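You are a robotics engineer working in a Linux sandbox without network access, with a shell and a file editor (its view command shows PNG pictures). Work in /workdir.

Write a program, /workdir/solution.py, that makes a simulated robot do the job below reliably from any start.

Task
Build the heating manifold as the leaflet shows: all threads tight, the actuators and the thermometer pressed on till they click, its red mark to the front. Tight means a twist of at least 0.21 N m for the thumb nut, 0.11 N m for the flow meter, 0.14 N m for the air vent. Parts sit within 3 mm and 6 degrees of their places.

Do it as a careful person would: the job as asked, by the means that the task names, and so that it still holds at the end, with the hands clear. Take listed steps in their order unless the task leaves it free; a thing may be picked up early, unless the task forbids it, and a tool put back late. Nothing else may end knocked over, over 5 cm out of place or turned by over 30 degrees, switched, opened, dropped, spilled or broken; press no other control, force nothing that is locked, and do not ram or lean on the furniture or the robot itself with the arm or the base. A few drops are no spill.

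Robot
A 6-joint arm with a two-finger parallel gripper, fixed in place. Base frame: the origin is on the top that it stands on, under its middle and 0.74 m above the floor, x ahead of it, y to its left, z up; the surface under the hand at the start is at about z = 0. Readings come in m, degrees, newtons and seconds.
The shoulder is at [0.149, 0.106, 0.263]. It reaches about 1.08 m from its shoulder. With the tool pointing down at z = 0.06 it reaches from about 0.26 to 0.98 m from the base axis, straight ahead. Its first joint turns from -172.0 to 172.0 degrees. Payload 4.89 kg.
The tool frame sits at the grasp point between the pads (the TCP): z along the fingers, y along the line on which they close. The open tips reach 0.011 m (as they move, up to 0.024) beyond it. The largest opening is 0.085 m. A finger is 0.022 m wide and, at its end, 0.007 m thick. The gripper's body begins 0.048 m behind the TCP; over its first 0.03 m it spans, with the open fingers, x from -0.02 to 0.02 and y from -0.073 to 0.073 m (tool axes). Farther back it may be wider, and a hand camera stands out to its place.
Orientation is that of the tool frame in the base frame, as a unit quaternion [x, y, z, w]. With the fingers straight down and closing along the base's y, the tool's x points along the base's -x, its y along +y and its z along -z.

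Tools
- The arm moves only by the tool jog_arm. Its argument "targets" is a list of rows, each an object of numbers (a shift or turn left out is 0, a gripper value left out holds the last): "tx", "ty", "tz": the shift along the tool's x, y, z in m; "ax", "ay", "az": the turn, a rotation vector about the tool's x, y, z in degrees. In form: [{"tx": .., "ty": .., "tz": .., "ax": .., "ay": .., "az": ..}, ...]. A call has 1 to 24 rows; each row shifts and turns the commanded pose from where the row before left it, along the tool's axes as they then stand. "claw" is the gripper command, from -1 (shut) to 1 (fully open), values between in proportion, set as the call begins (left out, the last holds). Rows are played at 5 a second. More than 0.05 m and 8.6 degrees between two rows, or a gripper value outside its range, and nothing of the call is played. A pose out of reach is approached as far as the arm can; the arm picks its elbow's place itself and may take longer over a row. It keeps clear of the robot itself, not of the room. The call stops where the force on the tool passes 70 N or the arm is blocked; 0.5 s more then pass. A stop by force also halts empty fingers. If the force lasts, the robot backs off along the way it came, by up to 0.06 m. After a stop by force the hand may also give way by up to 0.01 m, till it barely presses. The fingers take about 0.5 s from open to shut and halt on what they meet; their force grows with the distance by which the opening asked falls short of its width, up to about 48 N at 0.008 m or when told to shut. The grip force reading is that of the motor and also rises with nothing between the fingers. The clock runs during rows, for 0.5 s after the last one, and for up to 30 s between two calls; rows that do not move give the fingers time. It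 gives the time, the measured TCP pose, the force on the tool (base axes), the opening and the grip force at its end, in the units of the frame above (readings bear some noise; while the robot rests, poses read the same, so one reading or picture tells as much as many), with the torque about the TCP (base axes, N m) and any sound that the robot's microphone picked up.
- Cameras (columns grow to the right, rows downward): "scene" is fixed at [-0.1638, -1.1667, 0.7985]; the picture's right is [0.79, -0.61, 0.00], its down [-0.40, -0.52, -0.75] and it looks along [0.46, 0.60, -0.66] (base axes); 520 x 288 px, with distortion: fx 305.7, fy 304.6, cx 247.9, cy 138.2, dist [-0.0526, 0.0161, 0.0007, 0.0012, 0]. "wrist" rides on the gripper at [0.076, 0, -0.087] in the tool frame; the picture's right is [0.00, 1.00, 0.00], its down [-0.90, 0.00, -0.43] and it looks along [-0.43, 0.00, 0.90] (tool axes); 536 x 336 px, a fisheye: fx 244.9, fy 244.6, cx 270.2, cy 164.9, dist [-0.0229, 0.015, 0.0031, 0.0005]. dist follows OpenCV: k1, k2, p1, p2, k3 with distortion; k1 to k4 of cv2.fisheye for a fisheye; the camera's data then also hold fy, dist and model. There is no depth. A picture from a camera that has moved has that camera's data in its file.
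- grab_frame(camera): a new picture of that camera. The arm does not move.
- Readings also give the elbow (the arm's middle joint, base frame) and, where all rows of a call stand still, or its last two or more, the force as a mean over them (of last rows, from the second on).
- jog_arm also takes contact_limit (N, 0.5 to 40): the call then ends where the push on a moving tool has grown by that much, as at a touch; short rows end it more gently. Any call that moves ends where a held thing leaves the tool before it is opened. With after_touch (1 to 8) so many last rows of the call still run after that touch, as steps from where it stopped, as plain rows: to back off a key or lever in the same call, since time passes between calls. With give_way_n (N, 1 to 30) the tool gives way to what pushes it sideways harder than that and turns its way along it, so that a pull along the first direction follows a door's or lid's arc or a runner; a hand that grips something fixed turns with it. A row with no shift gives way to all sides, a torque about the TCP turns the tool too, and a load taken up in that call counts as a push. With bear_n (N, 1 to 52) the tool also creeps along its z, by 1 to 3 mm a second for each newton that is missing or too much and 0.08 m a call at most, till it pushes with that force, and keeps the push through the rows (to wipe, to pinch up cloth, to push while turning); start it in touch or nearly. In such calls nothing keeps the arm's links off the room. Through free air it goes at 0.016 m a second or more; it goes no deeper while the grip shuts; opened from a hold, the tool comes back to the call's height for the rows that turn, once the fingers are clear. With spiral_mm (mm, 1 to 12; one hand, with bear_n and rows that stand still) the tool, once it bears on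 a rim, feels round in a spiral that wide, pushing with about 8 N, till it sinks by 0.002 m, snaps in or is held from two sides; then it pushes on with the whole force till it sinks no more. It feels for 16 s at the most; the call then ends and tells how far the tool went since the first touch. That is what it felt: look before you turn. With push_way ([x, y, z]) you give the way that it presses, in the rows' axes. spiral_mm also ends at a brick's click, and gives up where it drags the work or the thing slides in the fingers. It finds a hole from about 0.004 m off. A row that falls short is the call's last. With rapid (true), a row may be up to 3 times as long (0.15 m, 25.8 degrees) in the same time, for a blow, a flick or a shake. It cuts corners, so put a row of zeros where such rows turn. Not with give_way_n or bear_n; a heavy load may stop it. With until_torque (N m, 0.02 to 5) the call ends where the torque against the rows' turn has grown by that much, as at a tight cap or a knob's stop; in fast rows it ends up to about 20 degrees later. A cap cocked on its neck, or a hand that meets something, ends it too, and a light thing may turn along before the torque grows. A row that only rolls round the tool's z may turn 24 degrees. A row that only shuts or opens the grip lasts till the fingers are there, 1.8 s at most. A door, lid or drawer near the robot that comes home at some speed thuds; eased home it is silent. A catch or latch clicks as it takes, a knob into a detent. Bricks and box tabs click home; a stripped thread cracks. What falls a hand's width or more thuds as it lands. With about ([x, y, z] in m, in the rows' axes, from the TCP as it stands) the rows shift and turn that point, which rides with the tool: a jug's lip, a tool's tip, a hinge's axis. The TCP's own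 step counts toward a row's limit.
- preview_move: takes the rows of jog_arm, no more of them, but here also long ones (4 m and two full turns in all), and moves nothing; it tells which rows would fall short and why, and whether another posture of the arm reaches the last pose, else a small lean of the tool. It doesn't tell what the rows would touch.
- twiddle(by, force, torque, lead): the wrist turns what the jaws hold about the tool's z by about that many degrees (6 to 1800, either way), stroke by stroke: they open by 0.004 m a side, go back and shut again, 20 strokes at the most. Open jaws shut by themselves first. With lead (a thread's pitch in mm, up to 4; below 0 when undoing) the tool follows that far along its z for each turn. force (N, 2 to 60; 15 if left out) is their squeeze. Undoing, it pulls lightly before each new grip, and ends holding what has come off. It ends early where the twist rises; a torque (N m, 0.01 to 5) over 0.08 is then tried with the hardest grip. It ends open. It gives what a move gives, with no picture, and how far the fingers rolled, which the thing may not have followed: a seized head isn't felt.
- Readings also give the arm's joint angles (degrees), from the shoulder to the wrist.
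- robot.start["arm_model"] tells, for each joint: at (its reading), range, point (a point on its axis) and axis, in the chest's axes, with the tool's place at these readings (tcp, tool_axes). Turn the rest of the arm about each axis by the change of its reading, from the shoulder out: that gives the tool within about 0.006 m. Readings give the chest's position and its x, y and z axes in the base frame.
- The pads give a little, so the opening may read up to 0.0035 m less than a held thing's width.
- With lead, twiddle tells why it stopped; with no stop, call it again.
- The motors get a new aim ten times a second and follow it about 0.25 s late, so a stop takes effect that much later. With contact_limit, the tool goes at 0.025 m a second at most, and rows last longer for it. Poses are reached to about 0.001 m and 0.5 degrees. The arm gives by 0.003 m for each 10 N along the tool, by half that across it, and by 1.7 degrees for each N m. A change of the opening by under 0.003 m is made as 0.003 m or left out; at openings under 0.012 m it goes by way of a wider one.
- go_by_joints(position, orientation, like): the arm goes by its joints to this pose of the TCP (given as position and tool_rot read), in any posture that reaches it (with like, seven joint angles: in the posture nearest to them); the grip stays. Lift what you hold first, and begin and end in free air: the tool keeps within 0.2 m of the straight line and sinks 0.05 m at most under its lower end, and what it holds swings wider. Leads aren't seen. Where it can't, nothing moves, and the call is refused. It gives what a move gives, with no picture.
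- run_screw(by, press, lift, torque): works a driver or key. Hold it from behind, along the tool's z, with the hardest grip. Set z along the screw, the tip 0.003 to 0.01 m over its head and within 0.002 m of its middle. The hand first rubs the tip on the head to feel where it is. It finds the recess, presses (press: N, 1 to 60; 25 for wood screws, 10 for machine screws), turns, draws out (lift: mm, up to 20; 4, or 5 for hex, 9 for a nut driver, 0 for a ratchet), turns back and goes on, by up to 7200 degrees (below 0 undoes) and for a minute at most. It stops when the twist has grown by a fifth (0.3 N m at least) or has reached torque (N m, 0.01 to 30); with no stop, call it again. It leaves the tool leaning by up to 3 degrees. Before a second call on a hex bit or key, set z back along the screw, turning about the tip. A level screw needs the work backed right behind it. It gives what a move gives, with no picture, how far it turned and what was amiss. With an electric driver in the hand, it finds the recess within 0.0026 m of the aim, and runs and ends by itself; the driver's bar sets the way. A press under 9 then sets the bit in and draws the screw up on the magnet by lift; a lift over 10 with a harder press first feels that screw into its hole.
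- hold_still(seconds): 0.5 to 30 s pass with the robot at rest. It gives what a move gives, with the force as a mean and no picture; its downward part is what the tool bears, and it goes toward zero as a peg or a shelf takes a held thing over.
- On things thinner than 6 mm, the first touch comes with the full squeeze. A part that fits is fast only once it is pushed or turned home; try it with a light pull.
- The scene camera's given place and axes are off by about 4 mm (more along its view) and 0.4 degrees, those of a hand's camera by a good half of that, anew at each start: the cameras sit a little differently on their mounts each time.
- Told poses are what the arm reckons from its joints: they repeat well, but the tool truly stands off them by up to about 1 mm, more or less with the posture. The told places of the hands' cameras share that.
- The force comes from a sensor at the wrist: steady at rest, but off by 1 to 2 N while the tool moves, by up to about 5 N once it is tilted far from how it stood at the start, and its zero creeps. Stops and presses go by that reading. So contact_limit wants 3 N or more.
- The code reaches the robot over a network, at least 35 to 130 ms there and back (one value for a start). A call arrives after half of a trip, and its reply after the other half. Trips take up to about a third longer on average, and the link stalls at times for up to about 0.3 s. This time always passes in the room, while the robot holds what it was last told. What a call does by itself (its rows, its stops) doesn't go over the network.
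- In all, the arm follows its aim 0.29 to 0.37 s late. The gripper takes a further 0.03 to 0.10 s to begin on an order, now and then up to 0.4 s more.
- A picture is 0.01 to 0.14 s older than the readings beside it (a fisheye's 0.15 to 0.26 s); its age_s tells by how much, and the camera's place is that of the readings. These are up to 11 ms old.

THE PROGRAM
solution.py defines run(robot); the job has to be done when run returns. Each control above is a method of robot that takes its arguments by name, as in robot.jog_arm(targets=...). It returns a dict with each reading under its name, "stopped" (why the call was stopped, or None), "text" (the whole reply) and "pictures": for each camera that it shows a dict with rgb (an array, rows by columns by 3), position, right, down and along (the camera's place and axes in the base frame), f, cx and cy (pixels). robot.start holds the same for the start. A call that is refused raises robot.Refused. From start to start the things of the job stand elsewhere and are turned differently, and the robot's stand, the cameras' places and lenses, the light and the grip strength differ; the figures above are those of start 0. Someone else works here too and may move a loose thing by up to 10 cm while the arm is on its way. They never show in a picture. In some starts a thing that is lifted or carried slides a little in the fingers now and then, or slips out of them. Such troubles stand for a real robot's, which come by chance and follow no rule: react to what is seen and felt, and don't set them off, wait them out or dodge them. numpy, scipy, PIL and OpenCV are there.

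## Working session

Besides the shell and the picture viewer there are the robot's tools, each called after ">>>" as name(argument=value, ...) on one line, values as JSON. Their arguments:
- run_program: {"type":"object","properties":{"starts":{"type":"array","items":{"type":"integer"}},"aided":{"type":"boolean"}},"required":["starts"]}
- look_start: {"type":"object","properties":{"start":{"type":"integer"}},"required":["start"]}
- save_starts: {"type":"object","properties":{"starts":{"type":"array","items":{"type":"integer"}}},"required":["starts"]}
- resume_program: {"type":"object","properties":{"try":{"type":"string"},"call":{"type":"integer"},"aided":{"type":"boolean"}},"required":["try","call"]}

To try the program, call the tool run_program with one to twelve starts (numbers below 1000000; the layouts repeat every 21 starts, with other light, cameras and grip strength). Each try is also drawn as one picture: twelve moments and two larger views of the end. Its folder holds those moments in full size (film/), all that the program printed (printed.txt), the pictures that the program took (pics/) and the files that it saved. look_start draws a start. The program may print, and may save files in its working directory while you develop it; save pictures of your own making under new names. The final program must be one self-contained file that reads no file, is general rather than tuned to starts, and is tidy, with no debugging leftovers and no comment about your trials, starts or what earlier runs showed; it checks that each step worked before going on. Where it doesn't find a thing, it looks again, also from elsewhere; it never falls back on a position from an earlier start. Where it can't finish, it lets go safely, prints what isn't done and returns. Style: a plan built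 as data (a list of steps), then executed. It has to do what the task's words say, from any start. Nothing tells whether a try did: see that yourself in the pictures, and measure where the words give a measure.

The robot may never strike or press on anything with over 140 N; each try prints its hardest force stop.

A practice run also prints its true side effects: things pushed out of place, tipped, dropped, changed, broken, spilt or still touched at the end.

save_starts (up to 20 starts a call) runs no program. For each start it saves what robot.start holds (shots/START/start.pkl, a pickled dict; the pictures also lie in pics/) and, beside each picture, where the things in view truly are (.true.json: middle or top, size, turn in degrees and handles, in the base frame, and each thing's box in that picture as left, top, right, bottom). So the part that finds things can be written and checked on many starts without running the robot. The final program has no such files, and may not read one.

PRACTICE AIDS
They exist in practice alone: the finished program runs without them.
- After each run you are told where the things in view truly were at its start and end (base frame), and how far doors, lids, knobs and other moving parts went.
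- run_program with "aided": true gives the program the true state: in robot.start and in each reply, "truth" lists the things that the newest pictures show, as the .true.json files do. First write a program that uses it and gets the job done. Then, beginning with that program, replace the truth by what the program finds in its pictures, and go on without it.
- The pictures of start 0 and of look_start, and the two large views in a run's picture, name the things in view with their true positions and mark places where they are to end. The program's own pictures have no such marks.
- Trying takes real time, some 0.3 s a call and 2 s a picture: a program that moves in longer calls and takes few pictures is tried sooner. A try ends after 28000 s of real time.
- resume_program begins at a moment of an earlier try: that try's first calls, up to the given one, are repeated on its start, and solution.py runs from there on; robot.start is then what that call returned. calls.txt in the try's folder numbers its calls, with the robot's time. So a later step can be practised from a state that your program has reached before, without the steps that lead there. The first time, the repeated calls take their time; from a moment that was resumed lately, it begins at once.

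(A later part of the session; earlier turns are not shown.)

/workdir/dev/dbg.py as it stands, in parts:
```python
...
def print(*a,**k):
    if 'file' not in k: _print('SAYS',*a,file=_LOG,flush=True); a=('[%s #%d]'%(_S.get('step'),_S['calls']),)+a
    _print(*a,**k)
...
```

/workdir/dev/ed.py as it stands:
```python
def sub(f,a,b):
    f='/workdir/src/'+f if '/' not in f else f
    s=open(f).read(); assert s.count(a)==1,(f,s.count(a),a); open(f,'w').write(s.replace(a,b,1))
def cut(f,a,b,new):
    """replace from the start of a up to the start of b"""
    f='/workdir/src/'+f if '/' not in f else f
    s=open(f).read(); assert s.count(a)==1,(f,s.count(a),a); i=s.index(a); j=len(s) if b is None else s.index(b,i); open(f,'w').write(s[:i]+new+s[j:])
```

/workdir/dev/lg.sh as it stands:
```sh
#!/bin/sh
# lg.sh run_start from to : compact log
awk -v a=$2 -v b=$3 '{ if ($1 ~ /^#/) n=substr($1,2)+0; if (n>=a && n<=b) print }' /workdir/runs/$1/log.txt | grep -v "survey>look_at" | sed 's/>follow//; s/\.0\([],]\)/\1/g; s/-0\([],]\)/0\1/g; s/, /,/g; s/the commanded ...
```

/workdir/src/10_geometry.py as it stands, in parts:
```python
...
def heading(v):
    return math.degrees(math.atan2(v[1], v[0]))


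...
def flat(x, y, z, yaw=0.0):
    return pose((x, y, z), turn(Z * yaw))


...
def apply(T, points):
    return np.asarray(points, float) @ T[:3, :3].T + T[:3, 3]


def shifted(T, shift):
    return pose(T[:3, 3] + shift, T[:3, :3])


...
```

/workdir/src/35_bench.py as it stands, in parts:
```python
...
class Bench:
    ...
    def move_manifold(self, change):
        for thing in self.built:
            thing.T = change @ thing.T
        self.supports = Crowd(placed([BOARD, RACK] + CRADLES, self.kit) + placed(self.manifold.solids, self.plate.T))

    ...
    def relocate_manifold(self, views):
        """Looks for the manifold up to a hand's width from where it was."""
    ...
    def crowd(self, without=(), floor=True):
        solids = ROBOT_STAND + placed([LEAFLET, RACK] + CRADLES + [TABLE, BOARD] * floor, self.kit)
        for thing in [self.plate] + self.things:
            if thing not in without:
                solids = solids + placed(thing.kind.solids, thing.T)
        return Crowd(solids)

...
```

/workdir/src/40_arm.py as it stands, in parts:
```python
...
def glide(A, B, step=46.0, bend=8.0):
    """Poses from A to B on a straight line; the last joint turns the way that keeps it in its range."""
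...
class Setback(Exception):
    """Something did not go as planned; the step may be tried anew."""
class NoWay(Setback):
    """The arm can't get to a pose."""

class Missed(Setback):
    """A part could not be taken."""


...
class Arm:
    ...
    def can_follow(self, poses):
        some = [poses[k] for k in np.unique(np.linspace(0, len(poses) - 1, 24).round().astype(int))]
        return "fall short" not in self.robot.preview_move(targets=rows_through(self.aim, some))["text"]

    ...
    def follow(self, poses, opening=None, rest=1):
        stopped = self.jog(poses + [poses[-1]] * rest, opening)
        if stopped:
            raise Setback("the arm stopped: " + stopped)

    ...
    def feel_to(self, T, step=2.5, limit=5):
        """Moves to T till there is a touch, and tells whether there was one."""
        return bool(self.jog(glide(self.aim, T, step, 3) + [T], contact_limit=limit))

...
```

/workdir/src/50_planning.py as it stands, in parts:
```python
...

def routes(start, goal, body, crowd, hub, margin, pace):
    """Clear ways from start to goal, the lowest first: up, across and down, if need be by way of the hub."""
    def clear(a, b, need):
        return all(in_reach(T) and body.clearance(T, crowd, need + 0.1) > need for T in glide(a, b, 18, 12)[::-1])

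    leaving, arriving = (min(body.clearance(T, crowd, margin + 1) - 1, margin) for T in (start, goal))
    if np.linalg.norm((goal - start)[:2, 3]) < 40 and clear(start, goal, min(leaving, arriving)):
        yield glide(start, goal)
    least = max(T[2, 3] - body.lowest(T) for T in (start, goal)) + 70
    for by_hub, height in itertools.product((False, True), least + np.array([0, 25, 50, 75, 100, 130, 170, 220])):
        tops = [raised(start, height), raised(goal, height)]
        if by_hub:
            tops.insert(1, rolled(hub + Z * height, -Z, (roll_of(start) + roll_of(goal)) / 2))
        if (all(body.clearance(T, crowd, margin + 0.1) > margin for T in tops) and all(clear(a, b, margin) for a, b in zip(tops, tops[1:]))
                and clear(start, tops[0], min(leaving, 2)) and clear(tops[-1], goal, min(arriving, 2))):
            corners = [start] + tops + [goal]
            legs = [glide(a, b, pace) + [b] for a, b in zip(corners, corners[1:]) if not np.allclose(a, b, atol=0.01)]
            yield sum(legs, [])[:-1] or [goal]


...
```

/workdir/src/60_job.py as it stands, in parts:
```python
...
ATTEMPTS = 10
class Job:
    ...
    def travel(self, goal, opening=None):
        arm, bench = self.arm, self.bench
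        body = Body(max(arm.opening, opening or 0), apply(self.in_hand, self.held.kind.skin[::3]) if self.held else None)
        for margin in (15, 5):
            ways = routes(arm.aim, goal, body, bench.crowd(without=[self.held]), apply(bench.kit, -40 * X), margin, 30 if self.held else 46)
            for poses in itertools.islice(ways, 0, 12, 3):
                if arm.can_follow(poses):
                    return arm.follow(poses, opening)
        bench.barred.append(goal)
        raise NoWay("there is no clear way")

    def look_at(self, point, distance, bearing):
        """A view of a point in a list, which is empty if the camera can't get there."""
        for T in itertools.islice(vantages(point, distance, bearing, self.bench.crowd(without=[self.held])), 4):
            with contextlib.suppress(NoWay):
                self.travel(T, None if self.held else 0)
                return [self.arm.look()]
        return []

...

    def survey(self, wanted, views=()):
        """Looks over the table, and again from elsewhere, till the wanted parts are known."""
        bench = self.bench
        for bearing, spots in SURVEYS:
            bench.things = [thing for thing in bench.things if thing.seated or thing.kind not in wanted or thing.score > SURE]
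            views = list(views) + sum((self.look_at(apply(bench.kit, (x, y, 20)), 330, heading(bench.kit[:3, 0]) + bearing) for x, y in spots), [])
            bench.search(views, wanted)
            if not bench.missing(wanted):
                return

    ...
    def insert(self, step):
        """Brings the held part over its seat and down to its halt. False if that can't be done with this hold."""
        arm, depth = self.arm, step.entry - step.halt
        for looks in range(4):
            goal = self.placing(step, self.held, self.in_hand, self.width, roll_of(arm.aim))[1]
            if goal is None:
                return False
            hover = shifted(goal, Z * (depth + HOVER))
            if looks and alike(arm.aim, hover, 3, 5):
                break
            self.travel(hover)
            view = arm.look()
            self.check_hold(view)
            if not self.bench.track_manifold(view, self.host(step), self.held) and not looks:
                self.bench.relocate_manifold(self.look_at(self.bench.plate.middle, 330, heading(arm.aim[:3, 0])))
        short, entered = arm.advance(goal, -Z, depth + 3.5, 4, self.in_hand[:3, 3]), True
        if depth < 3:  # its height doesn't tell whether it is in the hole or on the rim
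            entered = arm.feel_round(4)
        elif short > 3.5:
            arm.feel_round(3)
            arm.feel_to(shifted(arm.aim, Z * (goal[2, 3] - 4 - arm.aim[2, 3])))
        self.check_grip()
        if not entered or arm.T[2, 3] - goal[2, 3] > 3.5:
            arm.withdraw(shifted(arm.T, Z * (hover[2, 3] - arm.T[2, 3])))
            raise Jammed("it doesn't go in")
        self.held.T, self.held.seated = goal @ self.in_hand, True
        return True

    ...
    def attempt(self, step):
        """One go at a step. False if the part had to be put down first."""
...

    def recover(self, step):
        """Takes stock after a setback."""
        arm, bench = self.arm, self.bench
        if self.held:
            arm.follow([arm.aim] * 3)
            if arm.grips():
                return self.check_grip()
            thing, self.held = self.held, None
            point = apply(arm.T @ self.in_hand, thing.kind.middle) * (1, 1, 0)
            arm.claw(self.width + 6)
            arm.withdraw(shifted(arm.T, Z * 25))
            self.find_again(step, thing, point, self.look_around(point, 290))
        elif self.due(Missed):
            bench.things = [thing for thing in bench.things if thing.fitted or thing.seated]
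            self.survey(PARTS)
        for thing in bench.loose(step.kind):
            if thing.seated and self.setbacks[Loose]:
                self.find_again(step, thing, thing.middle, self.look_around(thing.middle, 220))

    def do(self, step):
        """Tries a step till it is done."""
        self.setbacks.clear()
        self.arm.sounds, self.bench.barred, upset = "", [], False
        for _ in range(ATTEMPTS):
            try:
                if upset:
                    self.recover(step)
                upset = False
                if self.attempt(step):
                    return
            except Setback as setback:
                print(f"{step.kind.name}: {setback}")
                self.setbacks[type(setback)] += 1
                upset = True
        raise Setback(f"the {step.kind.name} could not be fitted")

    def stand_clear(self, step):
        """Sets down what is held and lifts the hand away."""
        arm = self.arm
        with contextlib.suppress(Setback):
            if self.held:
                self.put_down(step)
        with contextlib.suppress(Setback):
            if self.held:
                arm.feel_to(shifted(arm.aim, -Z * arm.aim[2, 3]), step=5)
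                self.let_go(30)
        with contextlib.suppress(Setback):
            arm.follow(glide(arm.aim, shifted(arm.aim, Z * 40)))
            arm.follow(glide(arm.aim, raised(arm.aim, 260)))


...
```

View /workdir/runs/018_start1/film.png

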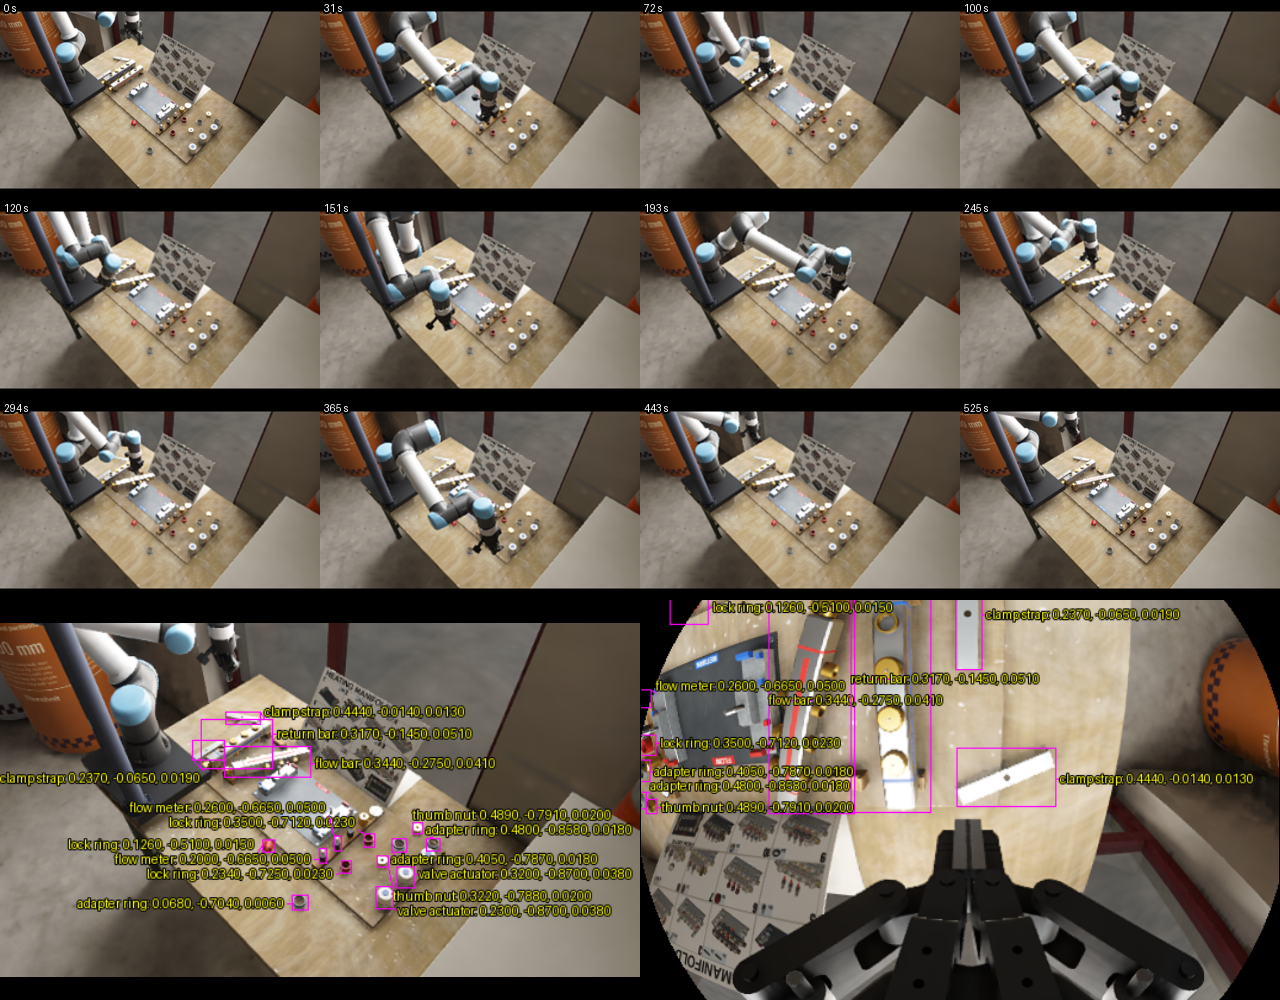

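```bash
cd /workdir/dev; cat > e.py <<'E'
from ed import *
sub('35_bench.py','''        for thing in self.built:
            thing.T = change @ thing.T
''','''        change = flat(change[0, 3], change[1, 3], 0, heading(change[:3, 0]))
        for thing in self.built:
            thing.T = change @ thing.T
''')
E
python e.py; cd ..; grep -H -B3 "left the tool" runs/01[0-8]*/log.txt | sed 's/runs.//; s/.log.txt//; s/; the commanded.*//' | cut -c1-170; dev/lg.sh 018_start11 150 230 170
```

```text
014_start0-  host [-0.26, 0.09, -0.59] -0.15 no truth
014_start0- #203 t256 insert>settle>follow [12.3, 117.7, 136.4] r-64 l40 F [1.0, -1.0, -0.0] w29.6/47 
014_start0- #204 t258 insert>creep [14.7, 118.0, 130.6] r-64 l40 F [7.0, 2.0, 6.0] w21.9/18 stopped in row 5: touch
014_start0: #205 t259 insert>press [14.6, 118.8, 129.2] r-64 l39 F [3.0, -0.0, 2.0] w22.8/6 the tool went since the first touch: [-0.0004, 0.0007, -0.0021] ; stopped in r
--
014_start7- #95 t140 take>claw [128.7, -260.2, 42.8] r3 l0 F [0.0, -1.0, 0.0] w28.4/36 stops so far: 1, the hardest at 70 N
014_start7- #96 t141 take>follow [129.1, -260.3, 63.1] r3 l0 F [0.0, 0.0, -0.0] w28.4/36 stops so far: 1, the hardest at 70 N
014_start7-  took lean 0 cost 0 in hand [0.4, 0.0, 30.9]
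014_start7: #98 t143 insert>travel>follow [119.2, -231.1, 128.5] r-2 l0 F [-0.0, 0.0, 0.0] w20.4/0 stops so far: 1, the hardest at 70 N ; stopped in row 4: the held thing
014_start7:SAYS thumb nut: the arm stopped: stopped in row 4: the held thing left the tool
--
015_start1- #68 t104 fetch>take>claw [-74.8, 405.1, 41.1] r-33 l30 F [1.0, 1.0, 1.0] w24.1/35 
015_start1- #69 t106 fetch>take>follow [-74.8, 405.3, 61.8] r-33 l30 F [-0.0, -0.0, -0.0] w15.2/0 
015_start1-  took lean 30 cost 30 in hand [-8.1, 0.0, 28.9]
015_start1: #71 t106 insert>travel>follow [-75.0, 405.3, 63.2] r-33 l30 F [0.0, 0.0, 0.0] w14.5/0 stopped in row 1: the held thing left the tool
--
016_start1- #369 t1156 fetch>take>claw [-251.0, -234.4, 28.5] r20 l0 F [0.0, -1.0, 1.0] w35.6/19 
016_start1- #370 t1157 fetch>take>follow [-250.9, -233.9, 48.7] r20 l0 F [0.0, -2.0, 0.0] w35.6/20 
016_start1-  took lean 0 cost 0 in hand [-0.5, 0.0, 28.4]
016_start1: #372 t1161 insert>travel>follow [-45.4, -23.3, 137.7] r24 l0 F [0.0, -2.0, 0.0] w29.7/0 stopped in row 15: the held thing left the tool
--
018_start1- #38 t72 fetch>take>claw [7.1, 244.9, 72.1] r-62 l0 F [-0.0, 0.0, 1.0] w36.0/35 
018_start1- #39 t73 fetch>take>follow [6.9, 245.4, 92.0] r-63 l0 F [0.0, -0.0, -7.0] w36.0/35 
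018_start1-  took lean 0 cost 0 in hand [0.0, 0.0, 37.0]
018_start1: #41 t76 insert>travel>follow [28.2, 113.4, 174.9] r-19 l1 F [-0.0, 0.0, 0.0] w26.7/0 stopped in row 11: the held thing left the tool
--
018_start11- #152 t400 fetch>take>follow [192.8, -298.7, 54.1] r125 l16 F [-0.0, 0.0, -1.0] w27.7/25 
018_start11-  took lean 40 cost 40 in hand [-11.2, 0.0, 32.1]
018_start11- #154 t405 put_down>travel>follow [210.3, 204.5, 205.1] r126 l29 F [0.0, -0.0, -0.0] w27.2/25 
018_start11: #155 t407 put_down>travel>follow [214.0, 323.0, 199.4] r127 l40 F [1.0, 1.0, 1.0] w20.7/0 heard: thud ; stopped in row 6: the held thing left the tool
--
018_start8- #392 look 63 insert
018_start8-  hold [0.4, 0.5, 28.3] lean 1.5 true-est [-0.6, -1.0, 0.0] tilt 15/16
018_start8-  host False [-28569.67, -6821.12, 41.2] 87.84 true-est [-12225784531.5, -394309898197.3, -2.2] tilt 0/0
018_start8: #394 t1245 put_down>travel>follow [-24.8, 100.3, 97.2] r-63 l2 F [6.0, -7.0, -5.0] w28.3/0 stopped in row 19: the held thing left the tool
--
018_start8-  took lean 0 cost 0 in hand [0.3, 0.0, 28.7]
018_start8- #414 t1280 put_down>travel>follow [-29.1, 95.0, 101.1] r-137 l1 F [-1.0, -3.0, 3.0] w31.1/44 stopped in row 18: the force on the tool passed its limit at 85 N
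018_start8-SAYS adapter ring: the arm stopped: stopped in row 18: the force on the tool passed its limit at 85 N (the readings are from after the stop)
018_start8: #415 t1281 recover>follow [-29.0, 95.0, 101.3] r-137 l1 F [-2.0, -3.0, 2.0] w30.0/0 stopped in row 3: the held thing left the tool
 #150 t397 fetch>take>advance>feel_to [192.7,-299,34.6] r124 l16 F [-1,-1,0] w43.7/0 
 #151 t398 fetch>take>claw [192.7,-298.9,34.6] r125 l16 F [0,0,1] w27.7/26 
 #152 t400 fetch>take [192.8,-298.7,54.1] r125 l16 F [0,0,-1] w27.7/25 
  took lean 40 cost 40 in hand [-11.2,0,32.1]
 #154 t405 put_down>travel [210.3,204.5,205.1] r126 l29 F [0,0,0] w27.2/25 
 #155 t407 put_down>travel [214,323,199.4] r127 l40 F [1,1,1] w20.7/0 heard: thud ; stopped in row 6: the held thing left the tool; 
SAYS thumb nut: it slipped out of the fingers
 #156 t408 recover [214.1,322.7,199.3] r127 l40 F [1,1,1] w20.7/0 
 #157 t410 recover>claw [214.1,322.7,199.3] r127 l40 F [1,1,1] w36.1/0 
 #158 t411 recover>withdraw [214.2,322.7,224.8] r127 l40 F [1,0,1] w36.1/0 
 #160 t413 recover>look_around>look_at>travel [253.6,332.7,183.5] r141 l0 F [-1,0,0] w0.0/32 
 #161 look 31 recover>look_around>look_at
 #163 t417 recover>look_around>look_at>travel [214.3,351.5,183.3] r41 l0 F [0,0,0] w0.0/33 
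 #164 look 32 recover>look_around>look_at
  sits no 0.00
  search 2 missing [] thumb  0.63 [179,323,15] t147
 #166 t422 fetch>approach>travel [153.7,340.5,75.4] r-17 l29 F [0,0,1] w42.8/0 
 #167 look 33 fetch>approach
  refresh thumb nut 0.81 [177,324,15] true-est [1.4,-1,-0.3] tilt 143/143
 #169 t428 fetch>approach>look_at>travel [177.1,336.8,91.7] r-119 l0 F [0,0,0] w0.0/32 
 #170 look 34 fetch>approach>look_at
  refresh thumb nut 0.74 [178,323,15] true-est [0.6,-0.1,0.3] tilt 144/143
 #172 t433 fetch>approach>travel [154.2,310.1,76] r-54 l26 F [0,1,1] w43.7/0 
 #173 look 35 fetch>approach
  refresh thumb nut 0.71 [178,323,15] true-est [0.6,0,0.1] tilt 145/143
 #174 t436 fetch>approach [154.8,310.8,77.2] r-55 l26 F [0,0,0] w43.7/0 
 #175 t438 fetch>take>advance>feel_to [167.1,316.5,50.3] r-53 l26 F [0,0,0] w43.7/0 
 #176 t440 fetch>take>advance>feel_to [172.5,319.3,37] r-52 l26 F [0,1,1] w43.7/0 
 #177 t442 fetch>take>claw [172.8,318.4,40.5] r-52 l26 F [-2,0,9] w22.7/19 
 #178 t444 fetch>take>claw [172.8,318.4,40.2] r-52 l26 F [0,1,1] w44.0/0 
 #179 t445 fetch>take>withdraw [154.7,310.7,77.4] r-55 l26 F [0,0,0] w44.0/0 
SAYS thumb nut: the fingers missed it
 #181 t447 fetch>approach>travel [154.8,310.7,77.3] r-55 l26 F [0,0,0] w44.0/0 
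 #182 look 36 fetch>approach
  refresh thumb nut 0.52 [180,324,14] no truth
 #184 t453 fetch>approach>look_at>travel [175.7,336.3,90.1] r-135 l0 F [0,0,0] w0.0/28 
 #185 look 37 fetch>approach>look_at
  refresh thumb nut 0.59 [183,324,9] no truth
 #187 t460 fetch>approach>travel [214.8,317.2,72.4] r12 l26 F [-1,-1,0] w44.0/0 
 #188 look 38 fetch>approach
  refresh thumb nut 0.70 [185,325,8] no truth
 #190 t465 fetch>approach>travel [228.1,337.2,57.5] r158 l45 F [0,-1,0] w44.0/0 
 #191 look 39 fetch>approach
  refresh thumb nut 0.71 [185,323,9] no truth
 #193 t470 fetch>approach>travel [198.9,335.2,78.1] r58 l15 F [-1,0,0] w44.0/0 
 #194 look 40 fetch>approach
  refresh thumb nut 0.71 [185,323,9] no truth
 #195 t473 fetch>take>advance>feel_to [193.6,330,48] r59 l16 F [0,0,0] w44.0/0 
 #196 t474 fetch>take>advance>feel_to [192.7,330.7,45] r59 l16 F [0,0,0] w44.0/0 
 #197 t475 fetch>take>advance>feel_to [192.4,330,43] r58 l16 F [-1,0,0] w44.0/0 
 #198 t477 fetch>take>advance>feel_to [190,328,34] r57 l16 F [0,0,0] w44.0/0 
 #199 t478 fetch>take>claw [191,328.1,36.1] r58 l16 F [1,0,5] w20.7/0 
 #200 t480 fetch>take>claw [190.8,328.2,36.6] r58 l16 F [0,0,0] w44.0/0 
 #201 t482 fetch>take>withdraw [200.2,335.2,77] r59 l16 F [-1,0,0] w44.0/0 
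SAYS thumb nut: the fingers missed it
  search 5 missing [] flow m 0.90 [-119,-195,49] t0 | flow m 0.83 [-60,-195,49] t0 | air ve 0.83 [61,-195,48] t0 | flow m 0.82 [0,-195,49] t0 | lock r 0.82 [-1,-260,23] t
 #218 t506 fetch>approach>look_at>travel [118.7,217.2,99.4] r43 l0 F [0,0,0] w0.0/33 
 #219 look 46 fetch>approach>look_at
  refresh thumb nut 0.00 [118,230,24] true-est [67.7,94.5,-15.9] tilt 43/180
 #221 t508 fetch>approach>look_around>look_at>travel [118.8,247,179.4] r46 l0 F [-1,0,0] w0.0/32 
 #222 look 47 fetch>approach>look_around>look_at
 #224 t512 fetch>approach>look_around>look_at>travel [101.4,226.2,178.4] r-57 l0 F [0,0,0] w0.0/33 
 #225 look 48 fetch>approach>look_around>look_at
  refresh thumb nut 0.48 [118,230,24] true-est [67.7,94.5,-15.9] tilt 43/180
  sits no 0.00
  search 2 missing ['thumb nut'] 
SAYS thumb nut: it isn't where it was
```

```bash
cd /workdir/dev; cat > e.py <<'E'
from ed import *
sub('40_arm.py','''class Missed(Setback):''','''class Bumped(Setback):
    """The arm met something on its way."""


class Missed(Setback):''')
sub('40_arm.py','''            raise Setback("the arm stopped: " + stopped)''','''            raise Bumped("the arm " + stopped)''')
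sub('50_planning.py','''def routes(start, goal, body, crowd, hub, margin, pace):
    """Clear ways from start to goal, the lowest first: up, across and down, if need be by way of the hub."""''',
'''def routes(start, goal, body, crowd, hub, margin, headroom, pace):
    """Clear ways from start to goal, the lowest first: up, across and slowly down, if need be by way of the hub."""''')
sub('50_planning.py','''for T in (start, goal)) + 70''','''for T in (start, goal)) + headroom''')
sub('50_planning.py','''legs = [glide(a, b, pace) + [b] for''','''legs = [glide(a, b, 22 if b is goal else pace) + [b] for''')
sub('50_planning.py','''        yield glide(start, goal)
''','''        yield glide(start, goal, 22)
''')
cut('60_job.py','''        for margin in (15, 5):''','''    def look_at(''','''        crowd, headroom = bench.crowd(without=[self.held]), 70 + 60 * self.setbacks[Bumped]
        ways = (itertools.islice(routes(arm.aim, goal, body, crowd, apply(bench.kit, -40 * X), margin, headroom, 30 if self.held else 46), 0, 12, 3)
                for margin in (15, 5))
        try:
            for poses in itertools.chain.from_iterable(ways):
                if arm.can_follow(poses):
                    return arm.follow(poses, opening)
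            raise NoWay("there is no clear way")
        except (NoWay, Bumped):
            bench.barred.append(goal)
            raise

''')
sub('60_job.py','''    def recover(self, step):
        """Takes stock after a setback."""
        arm, bench = self.arm, self.bench
''','''    def recover(self, step, setback):
        """Takes stock after a setback."""
        arm, bench = self.arm, self.bench
        if isinstance(setback, Bumped):
            arm.feel_to(shifted(arm.aim, Z * 50), step=5, limit=15)
            self.find_manifold()
''')
sub('60_job.py','''                self.bench.relocate_manifold(self.look_at(self.bench.plate.middle, 330, heading(arm.aim[:3, 0])))
''','''                self.find_manifold()
''')
sub('60_job.py','''    def survey(self''','''    def find_manifold(self):
        self.bench.relocate_manifold(self.look_at(self.bench.plate.middle, 330, heading(self.arm.aim[:3, 0])))

    def survey(self''')
cut('60_job.py','''        self.arm.sounds, self.bench.barred, upset''','''    def stand_clear(''','''        self.arm.sounds, self.bench.barred, upset = "", [], None
        for _ in range(ATTEMPTS):
            try:
                if upset:
                    self.recover(step, upset)
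                upset = None
                if self.attempt(step):
                    return
            except Setback as setback:
                print(f"{step.kind.name}: {setback}")
                self.setbacks[type(setback)] += 1
                upset = setback
            if self.setbacks[Bumped] > 2:
                break
        raise Setback(f"the {step.kind.name} could not be fitted")

''')
E
python e.py; sh mk.sh dev/dbg.py; cd ..; python -c "import solution"; rm -f log.txt; cd dev; export OMP_NUM_THREADS=1 OPENBLAS_NUM_THREADS=1; sed -n 1,60p t8.py
```

```text
from t1 import *
def surveyed(n):
    f=f'/tmp/bench{n}.pkl'; KIND={k.name:k for k in WANT}
    if not os.path.exists(f):
        s=load(n);K,M=cal[n]; b=Bench(K); b.search([mkview(r,M) for r in s[1:10]],WANT)
        for r in s[10:]:
            c=np.array(near(r,truths(s))['centre'])*1000; th=min([x for x in b.things if x.kind.name==r['name']],key=lambda x:np.linalg.norm(x.middle-c)); b.refresh(th,[mkview(r,M)])
        print('  ',len(b.things)," | ".join(x for x in report(b,truths(s)) if not(x[-2:] in("d0","d1","d2") or " t0" in x[-3:])))
        pickle.dump((K,[(t.kind.name,t.T) for t in b.things]),open(f,'wb'))
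    K,L=pickle.load(open(f,'rb')); b=Bench(K); b.things=[Thing(KIND[k],T) for k,T in L]; return b
class FakeArm: pass
def fake(b):
    j=Job.__new__(Job); j.bench=b; j.held=None; j.arm=FakeArm(); j.arm.aim=rolled(apply(b.kit,(0,0,250)),-Z,0); return j
def route(j,goal,opening,load=None):
    r=next((r for m in (15,5) for r in routes(j.arm.aim,goal,Body(opening,load),j.bench.crowd(without=[j.held]),apply(j.bench.kit,(-40,0,0)),m,40)),None); j.arm.aim=goal; return '' if r else ' NOROUTE'
def play(j,st,th):
    b=j.bench; out=''
    for _ in range(4):
        use=functools.partial(j.cost_of_use,st,th); g=j.best_grasp(st,th)
        if g is None: return out+' NONE t%.0f %s'%(th.tilt,np.round(apply(inverse(b.kit),th.middle)))
        if g.grip.cost>20 or g.use>30: out+=' t%.0f l%d c%d/%.0f'%(th.tilt,g.grip.lean,g.grip.cost,g.use)
        out+=route(j,g.tool@pose(-Z*45),g.opening); j.arm.aim=g.lifted; j.held=th; H=inverse(g.grip.tool); load=apply(H,st.kind.skin[::3])
        T=j.placing(st,th,H,g.grip.width,roll_of(j.arm.aim))[1]
        if T is not None:
            out+=route(j,shifted(T,Z*(st.entry+18-st.halt)),g.grip.width,load); j.held=None; j.arm.aim=shifted(T,Z*(st.entry+28)); return out
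        T=next(plan_resting(th,H,g.grip.width,b,j.arm.aim,use),None)
        if T is None: j.held=None; return out+' NOREST'
        out+=route(j,shifted(T,Z*20),g.grip.width,load); j.held=None; th.T=T@H; j.arm.aim=shifted(T,Z*30); out+=' rest t%.0f %s'%(th.tilt,np.round(apply(inverse(b.kit),th.middle))[:2])
        if th.tilt<75 and 0 in th.kind.rests: th.T=b.resting(th.kind,pose(th.T[:3,3],swing(th.T[:3,2],Z)@th.T[:3,:3]))
    return out+' LOOP'
if __name__=='__main__':
  for n in map(int,sys.argv[1:]):
    b=surveyed(n); j=fake(b); out=[]; t0=time.time()
    for st in PLAN:
        if not b.loose(st.kind): out.append('MISSING'); continue
        th=b.loose(st.kind)[0]; o=play(j,st,th)
        if o: out.append(st.kind.name[:6]+o)
        th.T=j.seat(st); b.mark_fitted(th)
    print(n,'%.0f s'%(time.time()-t0),' | '.join(out))
```

>>> run_program(starts=[0,3,4,6,12,14], aided=true)

```text
start 0: the program ran to its end; ended at 1351 s after 497 calls; force stops 1, the hardest at 70 N; side effects: none; picture: runs/019_start0/film.png
truly, at the start (base frame, m): flow bar middle [0.318, -0.275, 0.052], turned 0.0 degrees; return bar middle [0.318, -0.195, 0.051], turned 0.0 degrees; clamp strap middle [0.237, -0.115, 0.019], turned -90.0 degrees; clamp strap middle [0.382, -0.081, 0.013], turned -64.0 degrees; lock ring middle [0.193, -0.552, 0.023], turned 102.0 degrees; adapter ring middle [0.19, -0.779, 0.018], turned -78.0 degrees; lock ring middle [0.097, -0.58, 0.011], turned -179.0 degrees; adapter ring middle [0.325, -0.863, 0.018], turned -94.0 degrees; lock ring middle [0.363, -0.782, 0.023], turned 124.0 degrees; adapter ring middle [0.436, -0.843, 0.018], turned -141.0 degrees; thumb nut middle [0.501, -0.904, 0.01], turned -91.0 degrees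; thumb nut middle [0.487, -0.779, 0.02], turned 124.0 degrees; flow meter middle [0.2, -0.715, 0.05], turned -90.0 degrees; valve actuator middle [0.214, -0.907, 0.038], turned -12.0 degrees; flow meter middle [0.26, -0.715, 0.05], turned -90.0 degrees; valve actuator middle [0.313, -0.928, 0.038], turned -128.0 degrees
truly, at the end (base frame, m): flow bar middle [0.365, -0.51, 0.058], turned -90.0 degrees; return bar middle [0.275, -0.51, 0.056], turned -90.0 degrees; clamp strap middle [0.319, -0.404, 0.075], turned -90.0 degrees; clamp strap middle [0.319, -0.634, 0.075], turned -90.0 degrees; lock ring middle [0.365, -0.494, 0.089], turned 132.0 degrees; lock ring middle [0.364, -0.594, 0.089], turned -120.0 degrees; lock ring middle [0.365, -0.545, 0.089], turned 122.0 degrees; thumb nut middle [0.32, -0.634, 0.09], turned 68.0 degrees; thumb nut middle [0.32, -0.404, 0.09], turned 71.0 degrees; flow meter middle [0.365, -0.494, 0.111], turned 94.0 degrees; valve actuator middle [0.275, -0.494, 0.107], turned -12.0 degrees; flow meter middle [0.364, -0.594, 0.111], turned 63.0 degrees; valve actuator middle [0.275, -0.544, 0.107], turned -128.0 degrees; flow meter middle [0.365, -0.544, 0.111], turned 45.0 degrees; valve actuator middle [0.275, -0.594, 0.107], turned -105.0 degrees; air vent middle [0.275, -0.444, 0.109], turned 0.0 degrees
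[13 #351] mark -1.1
[19 #498] cpu 56

start 3: the program ran to its end; ended at 1359 s after 494 calls; force stops 0; side effects: none; picture: runs/019_start3/film.png
truly, at the start (base frame, m): flow bar middle [0.318, -0.275, 0.052], turned 0.0 degrees; return bar middle [0.318, -0.195, 0.051], turned 0.0 degrees; clamp strap middle [0.237, -0.115, 0.019], turned -90.0 degrees; clamp strap middle [0.451, -0.098, 0.013], turned 160.0 degrees; lock ring middle [0.116, -0.558, 0.015], turned 93.0 degrees; adapter ring middle [0.063, -0.821, 0.006], turned 137.0 degrees; lock ring middle [0.125, -0.905, 0.011], turned 152.0 degrees; adapter ring middle [0.432, -0.84, 0.018], turned 145.0 degrees; lock ring middle [0.284, -0.865, 0.023], turned -14.0 degrees; adapter ring middle [0.489, -0.917, 0.018], turned -22.0 degrees; thumb nut middle [0.375, -0.764, 0.02], turned -29.0 degrees; thumb nut middle [0.315, -0.781, 0.02], turned 1.0 degrees; flow meter middle [0.2, -0.715, 0.05], turned -90.0 degrees; valve actuator middle [0.23, -0.92, 0.038], turned -90.0 degrees; flow meter middle [0.26, -0.715, 0.05], turned -90.0 degrees; valve actuator middle [0.32, -0.92, 0.038], turned -90.0 degrees
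truly, at the end (base frame, m): flow bar middle [0.364, -0.51, 0.058], turned -90.0 degrees; return bar middle [0.274, -0.51, 0.056], turned -90.0 degrees; clamp strap middle [0.319, -0.404, 0.075], turned -90.0 degrees; clamp strap middle [0.319, -0.634, 0.075], turned 90.0 degrees; lock ring middle [0.364, -0.595, 0.089], turned 121.0 degrees; lock ring middle [0.364, -0.544, 0.089], turned -148.0 degrees; lock ring middle [0.365, -0.495, 0.089], turned -44.0 degrees; thumb nut middle [0.319, -0.634, 0.09], turned 40.0 degrees; thumb nut middle [0.319, -0.404, 0.09], turned 116.0 degrees; flow meter middle [0.364, -0.494, 0.111], turned 60.0 degrees; valve actuator middle [0.274, -0.494, 0.107], turned -90.0 degrees; flow meter middle [0.364, -0.594, 0.111], turned 46.0 degrees; valve actuator middle [0.274, -0.544, 0.107], turned -91.0 degrees; flow meter middle [0.364, -0.544, 0.111], turned 51.0 degrees; valve actuator middle [0.274, -0.594, 0.107], turned -105.0 degrees; air vent middle [0.274, -0.444, 0.109], turned -178.0 degrees
[13 #344] mark 0.5
[19 #495] cpu 60

start 4: the program ran to its end; ended at 1519 s after 568 calls; force stops 1, the hardest at 70 N; side effects: none; picture: runs/019_start4/film.png
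truly, at the start (base frame, m): flow bar middle [0.318, -0.275, 0.052], turned 0.0 degrees; return bar middle [0.318, -0.195, 0.051], turned 0.0 degrees; clamp strap middle [0.237, -0.115, 0.019], turned -90.0 degrees; clamp strap middle [0.431, -0.09, 0.013], turned -130.0 degrees; lock ring middle [0.136, -0.59, 0.017], turned 144.0 degrees; adapter ring middle [0.146, -0.768, 0.017], turned 35.0 degrees; lock ring middle [0.236, -0.848, 0.023], turned -167.0 degrees; adapter ring middle [0.32, -0.847, 0.018], turned -90.0 degrees; lock ring middle [0.307, -0.773, 0.023], turned 97.0 degrees; adapter ring middle [0.448, -0.842, 0.018], turned 131.0 degrees; thumb nut middle [0.386, -0.78, 0.02], turned -90.0 degrees; thumb nut middle [0.501, -0.745, 0.013], turned -74.0 degrees; flow meter middle [0.2, -0.715, 0.05], turned -90.0 degrees; valve actuator middle [0.23, -0.92, 0.038], turned -90.0 degrees; flow meter middle [0.26, -0.715, 0.05], turned -90.0 degrees; valve actuator middle [0.309, -0.925, 0.038], turned 157.0 degrees
truly, at the end (base frame, m): flow bar middle [0.365, -0.511, 0.058], turned -90.0 degrees; return bar middle [0.275, -0.511, 0.056], turned -90.0 degrees; clamp strap middle [0.319, -0.406, 0.075], turned -90.0 degrees; clamp strap middle [0.319, -0.636, 0.075], turned -90.0 degrees; lock ring middle [0.364, -0.596, 0.089], turned 86.0 degrees; lock ring middle [0.364, -0.545, 0.089], turned -148.0 degrees; lock ring middle [0.364, -0.495, 0.089], turned 96.0 degrees; thumb nut middle [0.32, -0.405, 0.09], turned -104.0 degrees; thumb nut middle [0.32, -0.635, 0.09], turned 23.0 degrees; flow meter middle [0.365, -0.496, 0.111], turned 90.0 degrees; valve actuator middle [0.275, -0.495, 0.107], turned -90.0 degrees; flow meter middle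 [0.364, -0.546, 0.111], turned 61.0 degrees; valve actuator middle [0.275, -0.545, 0.107], turned 157.0 degrees; flow meter middle [0.364, -0.596, 0.111], turned 46.0 degrees; valve actuator middle [0.275, -0.595, 0.107], turned -65.0 degrees; air vent middle [0.274, -0.445, 0.109], turned -43.0 degrees
[5 #152] thumb nut: the fingers missed it
[5 #170] thumb nut: the fingers missed it
[9 #297] lock ring: it isn't where it was
[13 #414] mark None
[19 #569] cpu 99

start 6: the program ran to its end; ended at 1342 s after 466 calls; force stops 0; side effects: none; picture: runs/019_start6/film.png
truly, at the start (base frame, m): flow bar middle [0.318, -0.275, 0.052], turned 0.0 degrees; return bar middle [0.318, -0.195, 0.051], turned 0.0 degrees; clamp strap middle [0.237, -0.115, 0.019], turned -90.0 degrees; clamp strap middle [0.402, -0.09, 0.019], turned 99.0 degrees; lock ring middle [0.138, -0.726, 0.017], turned -102.0 degrees; adapter ring middle [0.101, -0.565, 0.006], turned -66.0 degrees; lock ring middle [0.195, -0.773, 0.023], turned -96.0 degrees; adapter ring middle [0.499, -0.887, 0.014], turned 163.0 degrees; lock ring middle [0.348, -0.866, 0.023], turned -136.0 degrees; adapter ring middle [0.41, -0.847, 0.018], turned -90.0 degrees; thumb nut middle [0.386, -0.78, 0.02], turned -90.0 degrees; thumb nut middle [0.436, -0.769, 0.02], turned -31.0 degrees; flow meter middle [0.2, -0.715, 0.05], turned -90.0 degrees; valve actuator middle [0.23, -0.92, 0.038], turned -90.0 degrees; flow meter middle [0.26, -0.715, 0.05], turned -90.0 degrees; valve actuator middle [0.316, -0.935, 0.038], turned 113.0 degrees
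truly, at the end (base frame, m): flow bar middle [0.365, -0.51, 0.058], turned -90.0 degrees; return bar middle [0.274, -0.51, 0.056], turned -90.0 degrees; clamp strap middle [0.319, -0.405, 0.075], turned -90.0 degrees; clamp strap middle [0.32, -0.634, 0.075], turned 91.0 degrees; lock ring middle [0.365, -0.594, 0.089], turned -28.0 degrees; lock ring middle [0.365, -0.545, 0.089], turned -81.0 degrees; lock ring middle [0.364, -0.495, 0.089], turned -106.0 degrees; thumb nut middle [0.319, -0.404, 0.09], turned -110.0 degrees; thumb nut middle [0.32, -0.634, 0.09], turned 84.0 degrees; flow meter middle [0.365, -0.494, 0.111], turned 63.0 degrees; valve actuator middle [0.274, -0.494, 0.107], turned -90.0 degrees; flow meter middle [0.365, -0.594, 0.111], turned 62.0 degrees; valve actuator middle [0.274, -0.544, 0.107], turned 113.0 degrees; flow meter middle [0.365, -0.544, 0.111], turned -16.0 degrees; valve actuator middle [0.275, -0.594, 0.107], turned -105.0 degrees; air vent middle [0.274, -0.444, 0.109], turned -163.0 degrees
[13 #318] mark -0.1
[19 #467] cpu 57

start 12: the program ran to its end; ended at 1337 s after 497 calls; force stops 0; side effects: none; picture: runs/019_start12/film.png
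truly, at the start (base frame, m): flow bar middle [0.318, -0.175, 0.052], turned 0.0 degrees; return bar middle [0.318, -0.095, 0.051], turned 0.0 degrees; clamp strap middle [0.237, -0.015, 0.019], turned -90.0 degrees; clamp strap middle [0.442, 0.024, 0.013], turned -139.0 degrees; lock ring middle [0.101, -0.619, 0.011], turned -158.0 degrees; adapter ring middle [0.142, -0.797, 0.015], turned -132.0 degrees; lock ring middle [0.11, -0.469, 0.011], turned -109.0 degrees; adapter ring middle [0.32, -0.747, 0.018], turned -90.0 degrees; lock ring middle [0.301, -0.693, 0.023], turned -80.0 degrees; adapter ring middle [0.475, -0.819, 0.018], turned 44.0 degrees; thumb nut middle [0.386, -0.68, 0.02], turned -90.0 degrees; thumb nut middle [0.406, -0.761, 0.02], turned 154.0 degrees; flow meter middle [0.2, -0.615, 0.05], turned -90.0 degrees; valve actuator middle [0.23, -0.82, 0.038], turned -90.0 degrees; flow meter middle [0.26, -0.615, 0.05], turned -90.0 degrees; valve actuator middle [0.32, -0.82, 0.038], turned -90.0 degrees
truly, at the end (base frame, m): flow bar middle [0.364, -0.41, 0.058], turned -89.0 degrees; return bar middle [0.274, -0.41, 0.056], turned -90.0 degrees; clamp strap middle [0.319, -0.535, 0.075], turned -90.0 degrees; clamp strap middle [0.319, -0.305, 0.075], turned 90.0 degrees; lock ring middle [0.364, -0.444, 0.089], turned -127.0 degrees; lock ring middle [0.364, -0.494, 0.089], turned -78.0 degrees; lock ring middle [0.364, -0.395, 0.089], turned -62.0 degrees; thumb nut middle [0.32, -0.535, 0.09], turned 90.0 degrees; thumb nut middle [0.318, -0.305, 0.09], turned 161.0 degrees; flow meter middle [0.365, -0.494, 0.111], turned 63.0 degrees; valve actuator middle [0.274, -0.395, 0.107], turned -75.0 degrees; flow meter middle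 [0.364, -0.445, 0.111], turned 62.0 degrees; valve actuator middle [0.274, -0.445, 0.107], turned -90.0 degrees; flow meter middle [0.364, -0.395, 0.111], turned 46.0 degrees; valve actuator middle [0.274, -0.495, 0.107], turned -89.0 degrees; air vent middle [0.273, -0.345, 0.109], turned -24.0 degrees
[13 #337] mark -0.5
[19 #498] cpu 54

start 14: the program ran to its end; ended at 1403 s after 499 calls; force stops 0; side effects: none; picture: runs/019_start14/film.png
truly, at the start (base frame, m): flow bar middle [0.318, -0.275, 0.052], turned 0.0 degrees; return bar middle [0.318, -0.195, 0.051], turned 0.0 degrees; clamp strap middle [0.277, -0.084, 0.013], turned -164.0 degrees; clamp strap middle [0.403, -0.115, 0.019], turned -90.0 degrees; lock ring middle [0.123, -0.725, 0.015], turned -89.0 degrees; adapter ring middle [0.164, -0.837, 0.018], turned -78.0 degrees; lock ring middle [0.105, -0.817, 0.011], turned 27.0 degrees; adapter ring middle [0.305, -0.844, 0.018], turned -32.0 degrees; lock ring middle [0.389, -0.768, 0.023], turned 2.0 degrees; adapter ring middle [0.41, -0.847, 0.018], turned -90.0 degrees; thumb nut middle [0.488, -0.887, 0.02], turned 155.0 degrees; thumb nut middle [0.448, -0.78, 0.02], turned -90.0 degrees; flow meter middle [0.2, -0.715, 0.05], turned -90.0 degrees; valve actuator middle [0.222, -0.931, 0.038], turned -8.0 degrees; flow meter middle [0.26, -0.715, 0.05], turned -90.0 degrees; valve actuator middle [0.32, -0.92, 0.038], turned -90.0 degrees
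truly, at the end (base frame, m): flow bar middle [0.364, -0.511, 0.058], turned -90.0 degrees; return bar middle [0.274, -0.511, 0.056], turned -90.0 degrees; clamp strap middle [0.319, -0.635, 0.075], turned 90.0 degrees; clamp strap middle [0.319, -0.405, 0.075], turned -90.0 degrees; lock ring middle [0.364, -0.595, 0.089], turned -90.0 degrees; lock ring middle [0.364, -0.496, 0.089], turned 57.0 degrees; lock ring middle [0.364, -0.545, 0.089], turned 3.0 degrees; thumb nut middle [0.319, -0.405, 0.09], turned -7.0 degrees; thumb nut middle [0.319, -0.635, 0.09], turned 36.0 degrees; flow meter middle [0.364, -0.495, 0.111], turned 65.0 degrees; valve actuator middle [0.274, -0.595, 0.107], turned -7.0 degrees; flow meter middle [0.364, -0.595, 0.111], turned -11.0 degrees; valve actuator middle [0.274, -0.495, 0.107], turned -91.0 degrees; flow meter middle [0.364, -0.545, 0.111], turned 107.0 degrees; valve actuator middle [0.274, -0.545, 0.107], turned -105.0 degrees; air vent middle [0.274, -0.445, 0.109], turned -2.0 degrees
[3 #98] clamp strap: the fingers missed it
[13 #349] mark 0.0
[17 #404] valve actuator: it isn't where it was
[19 #500] cpu 57
```

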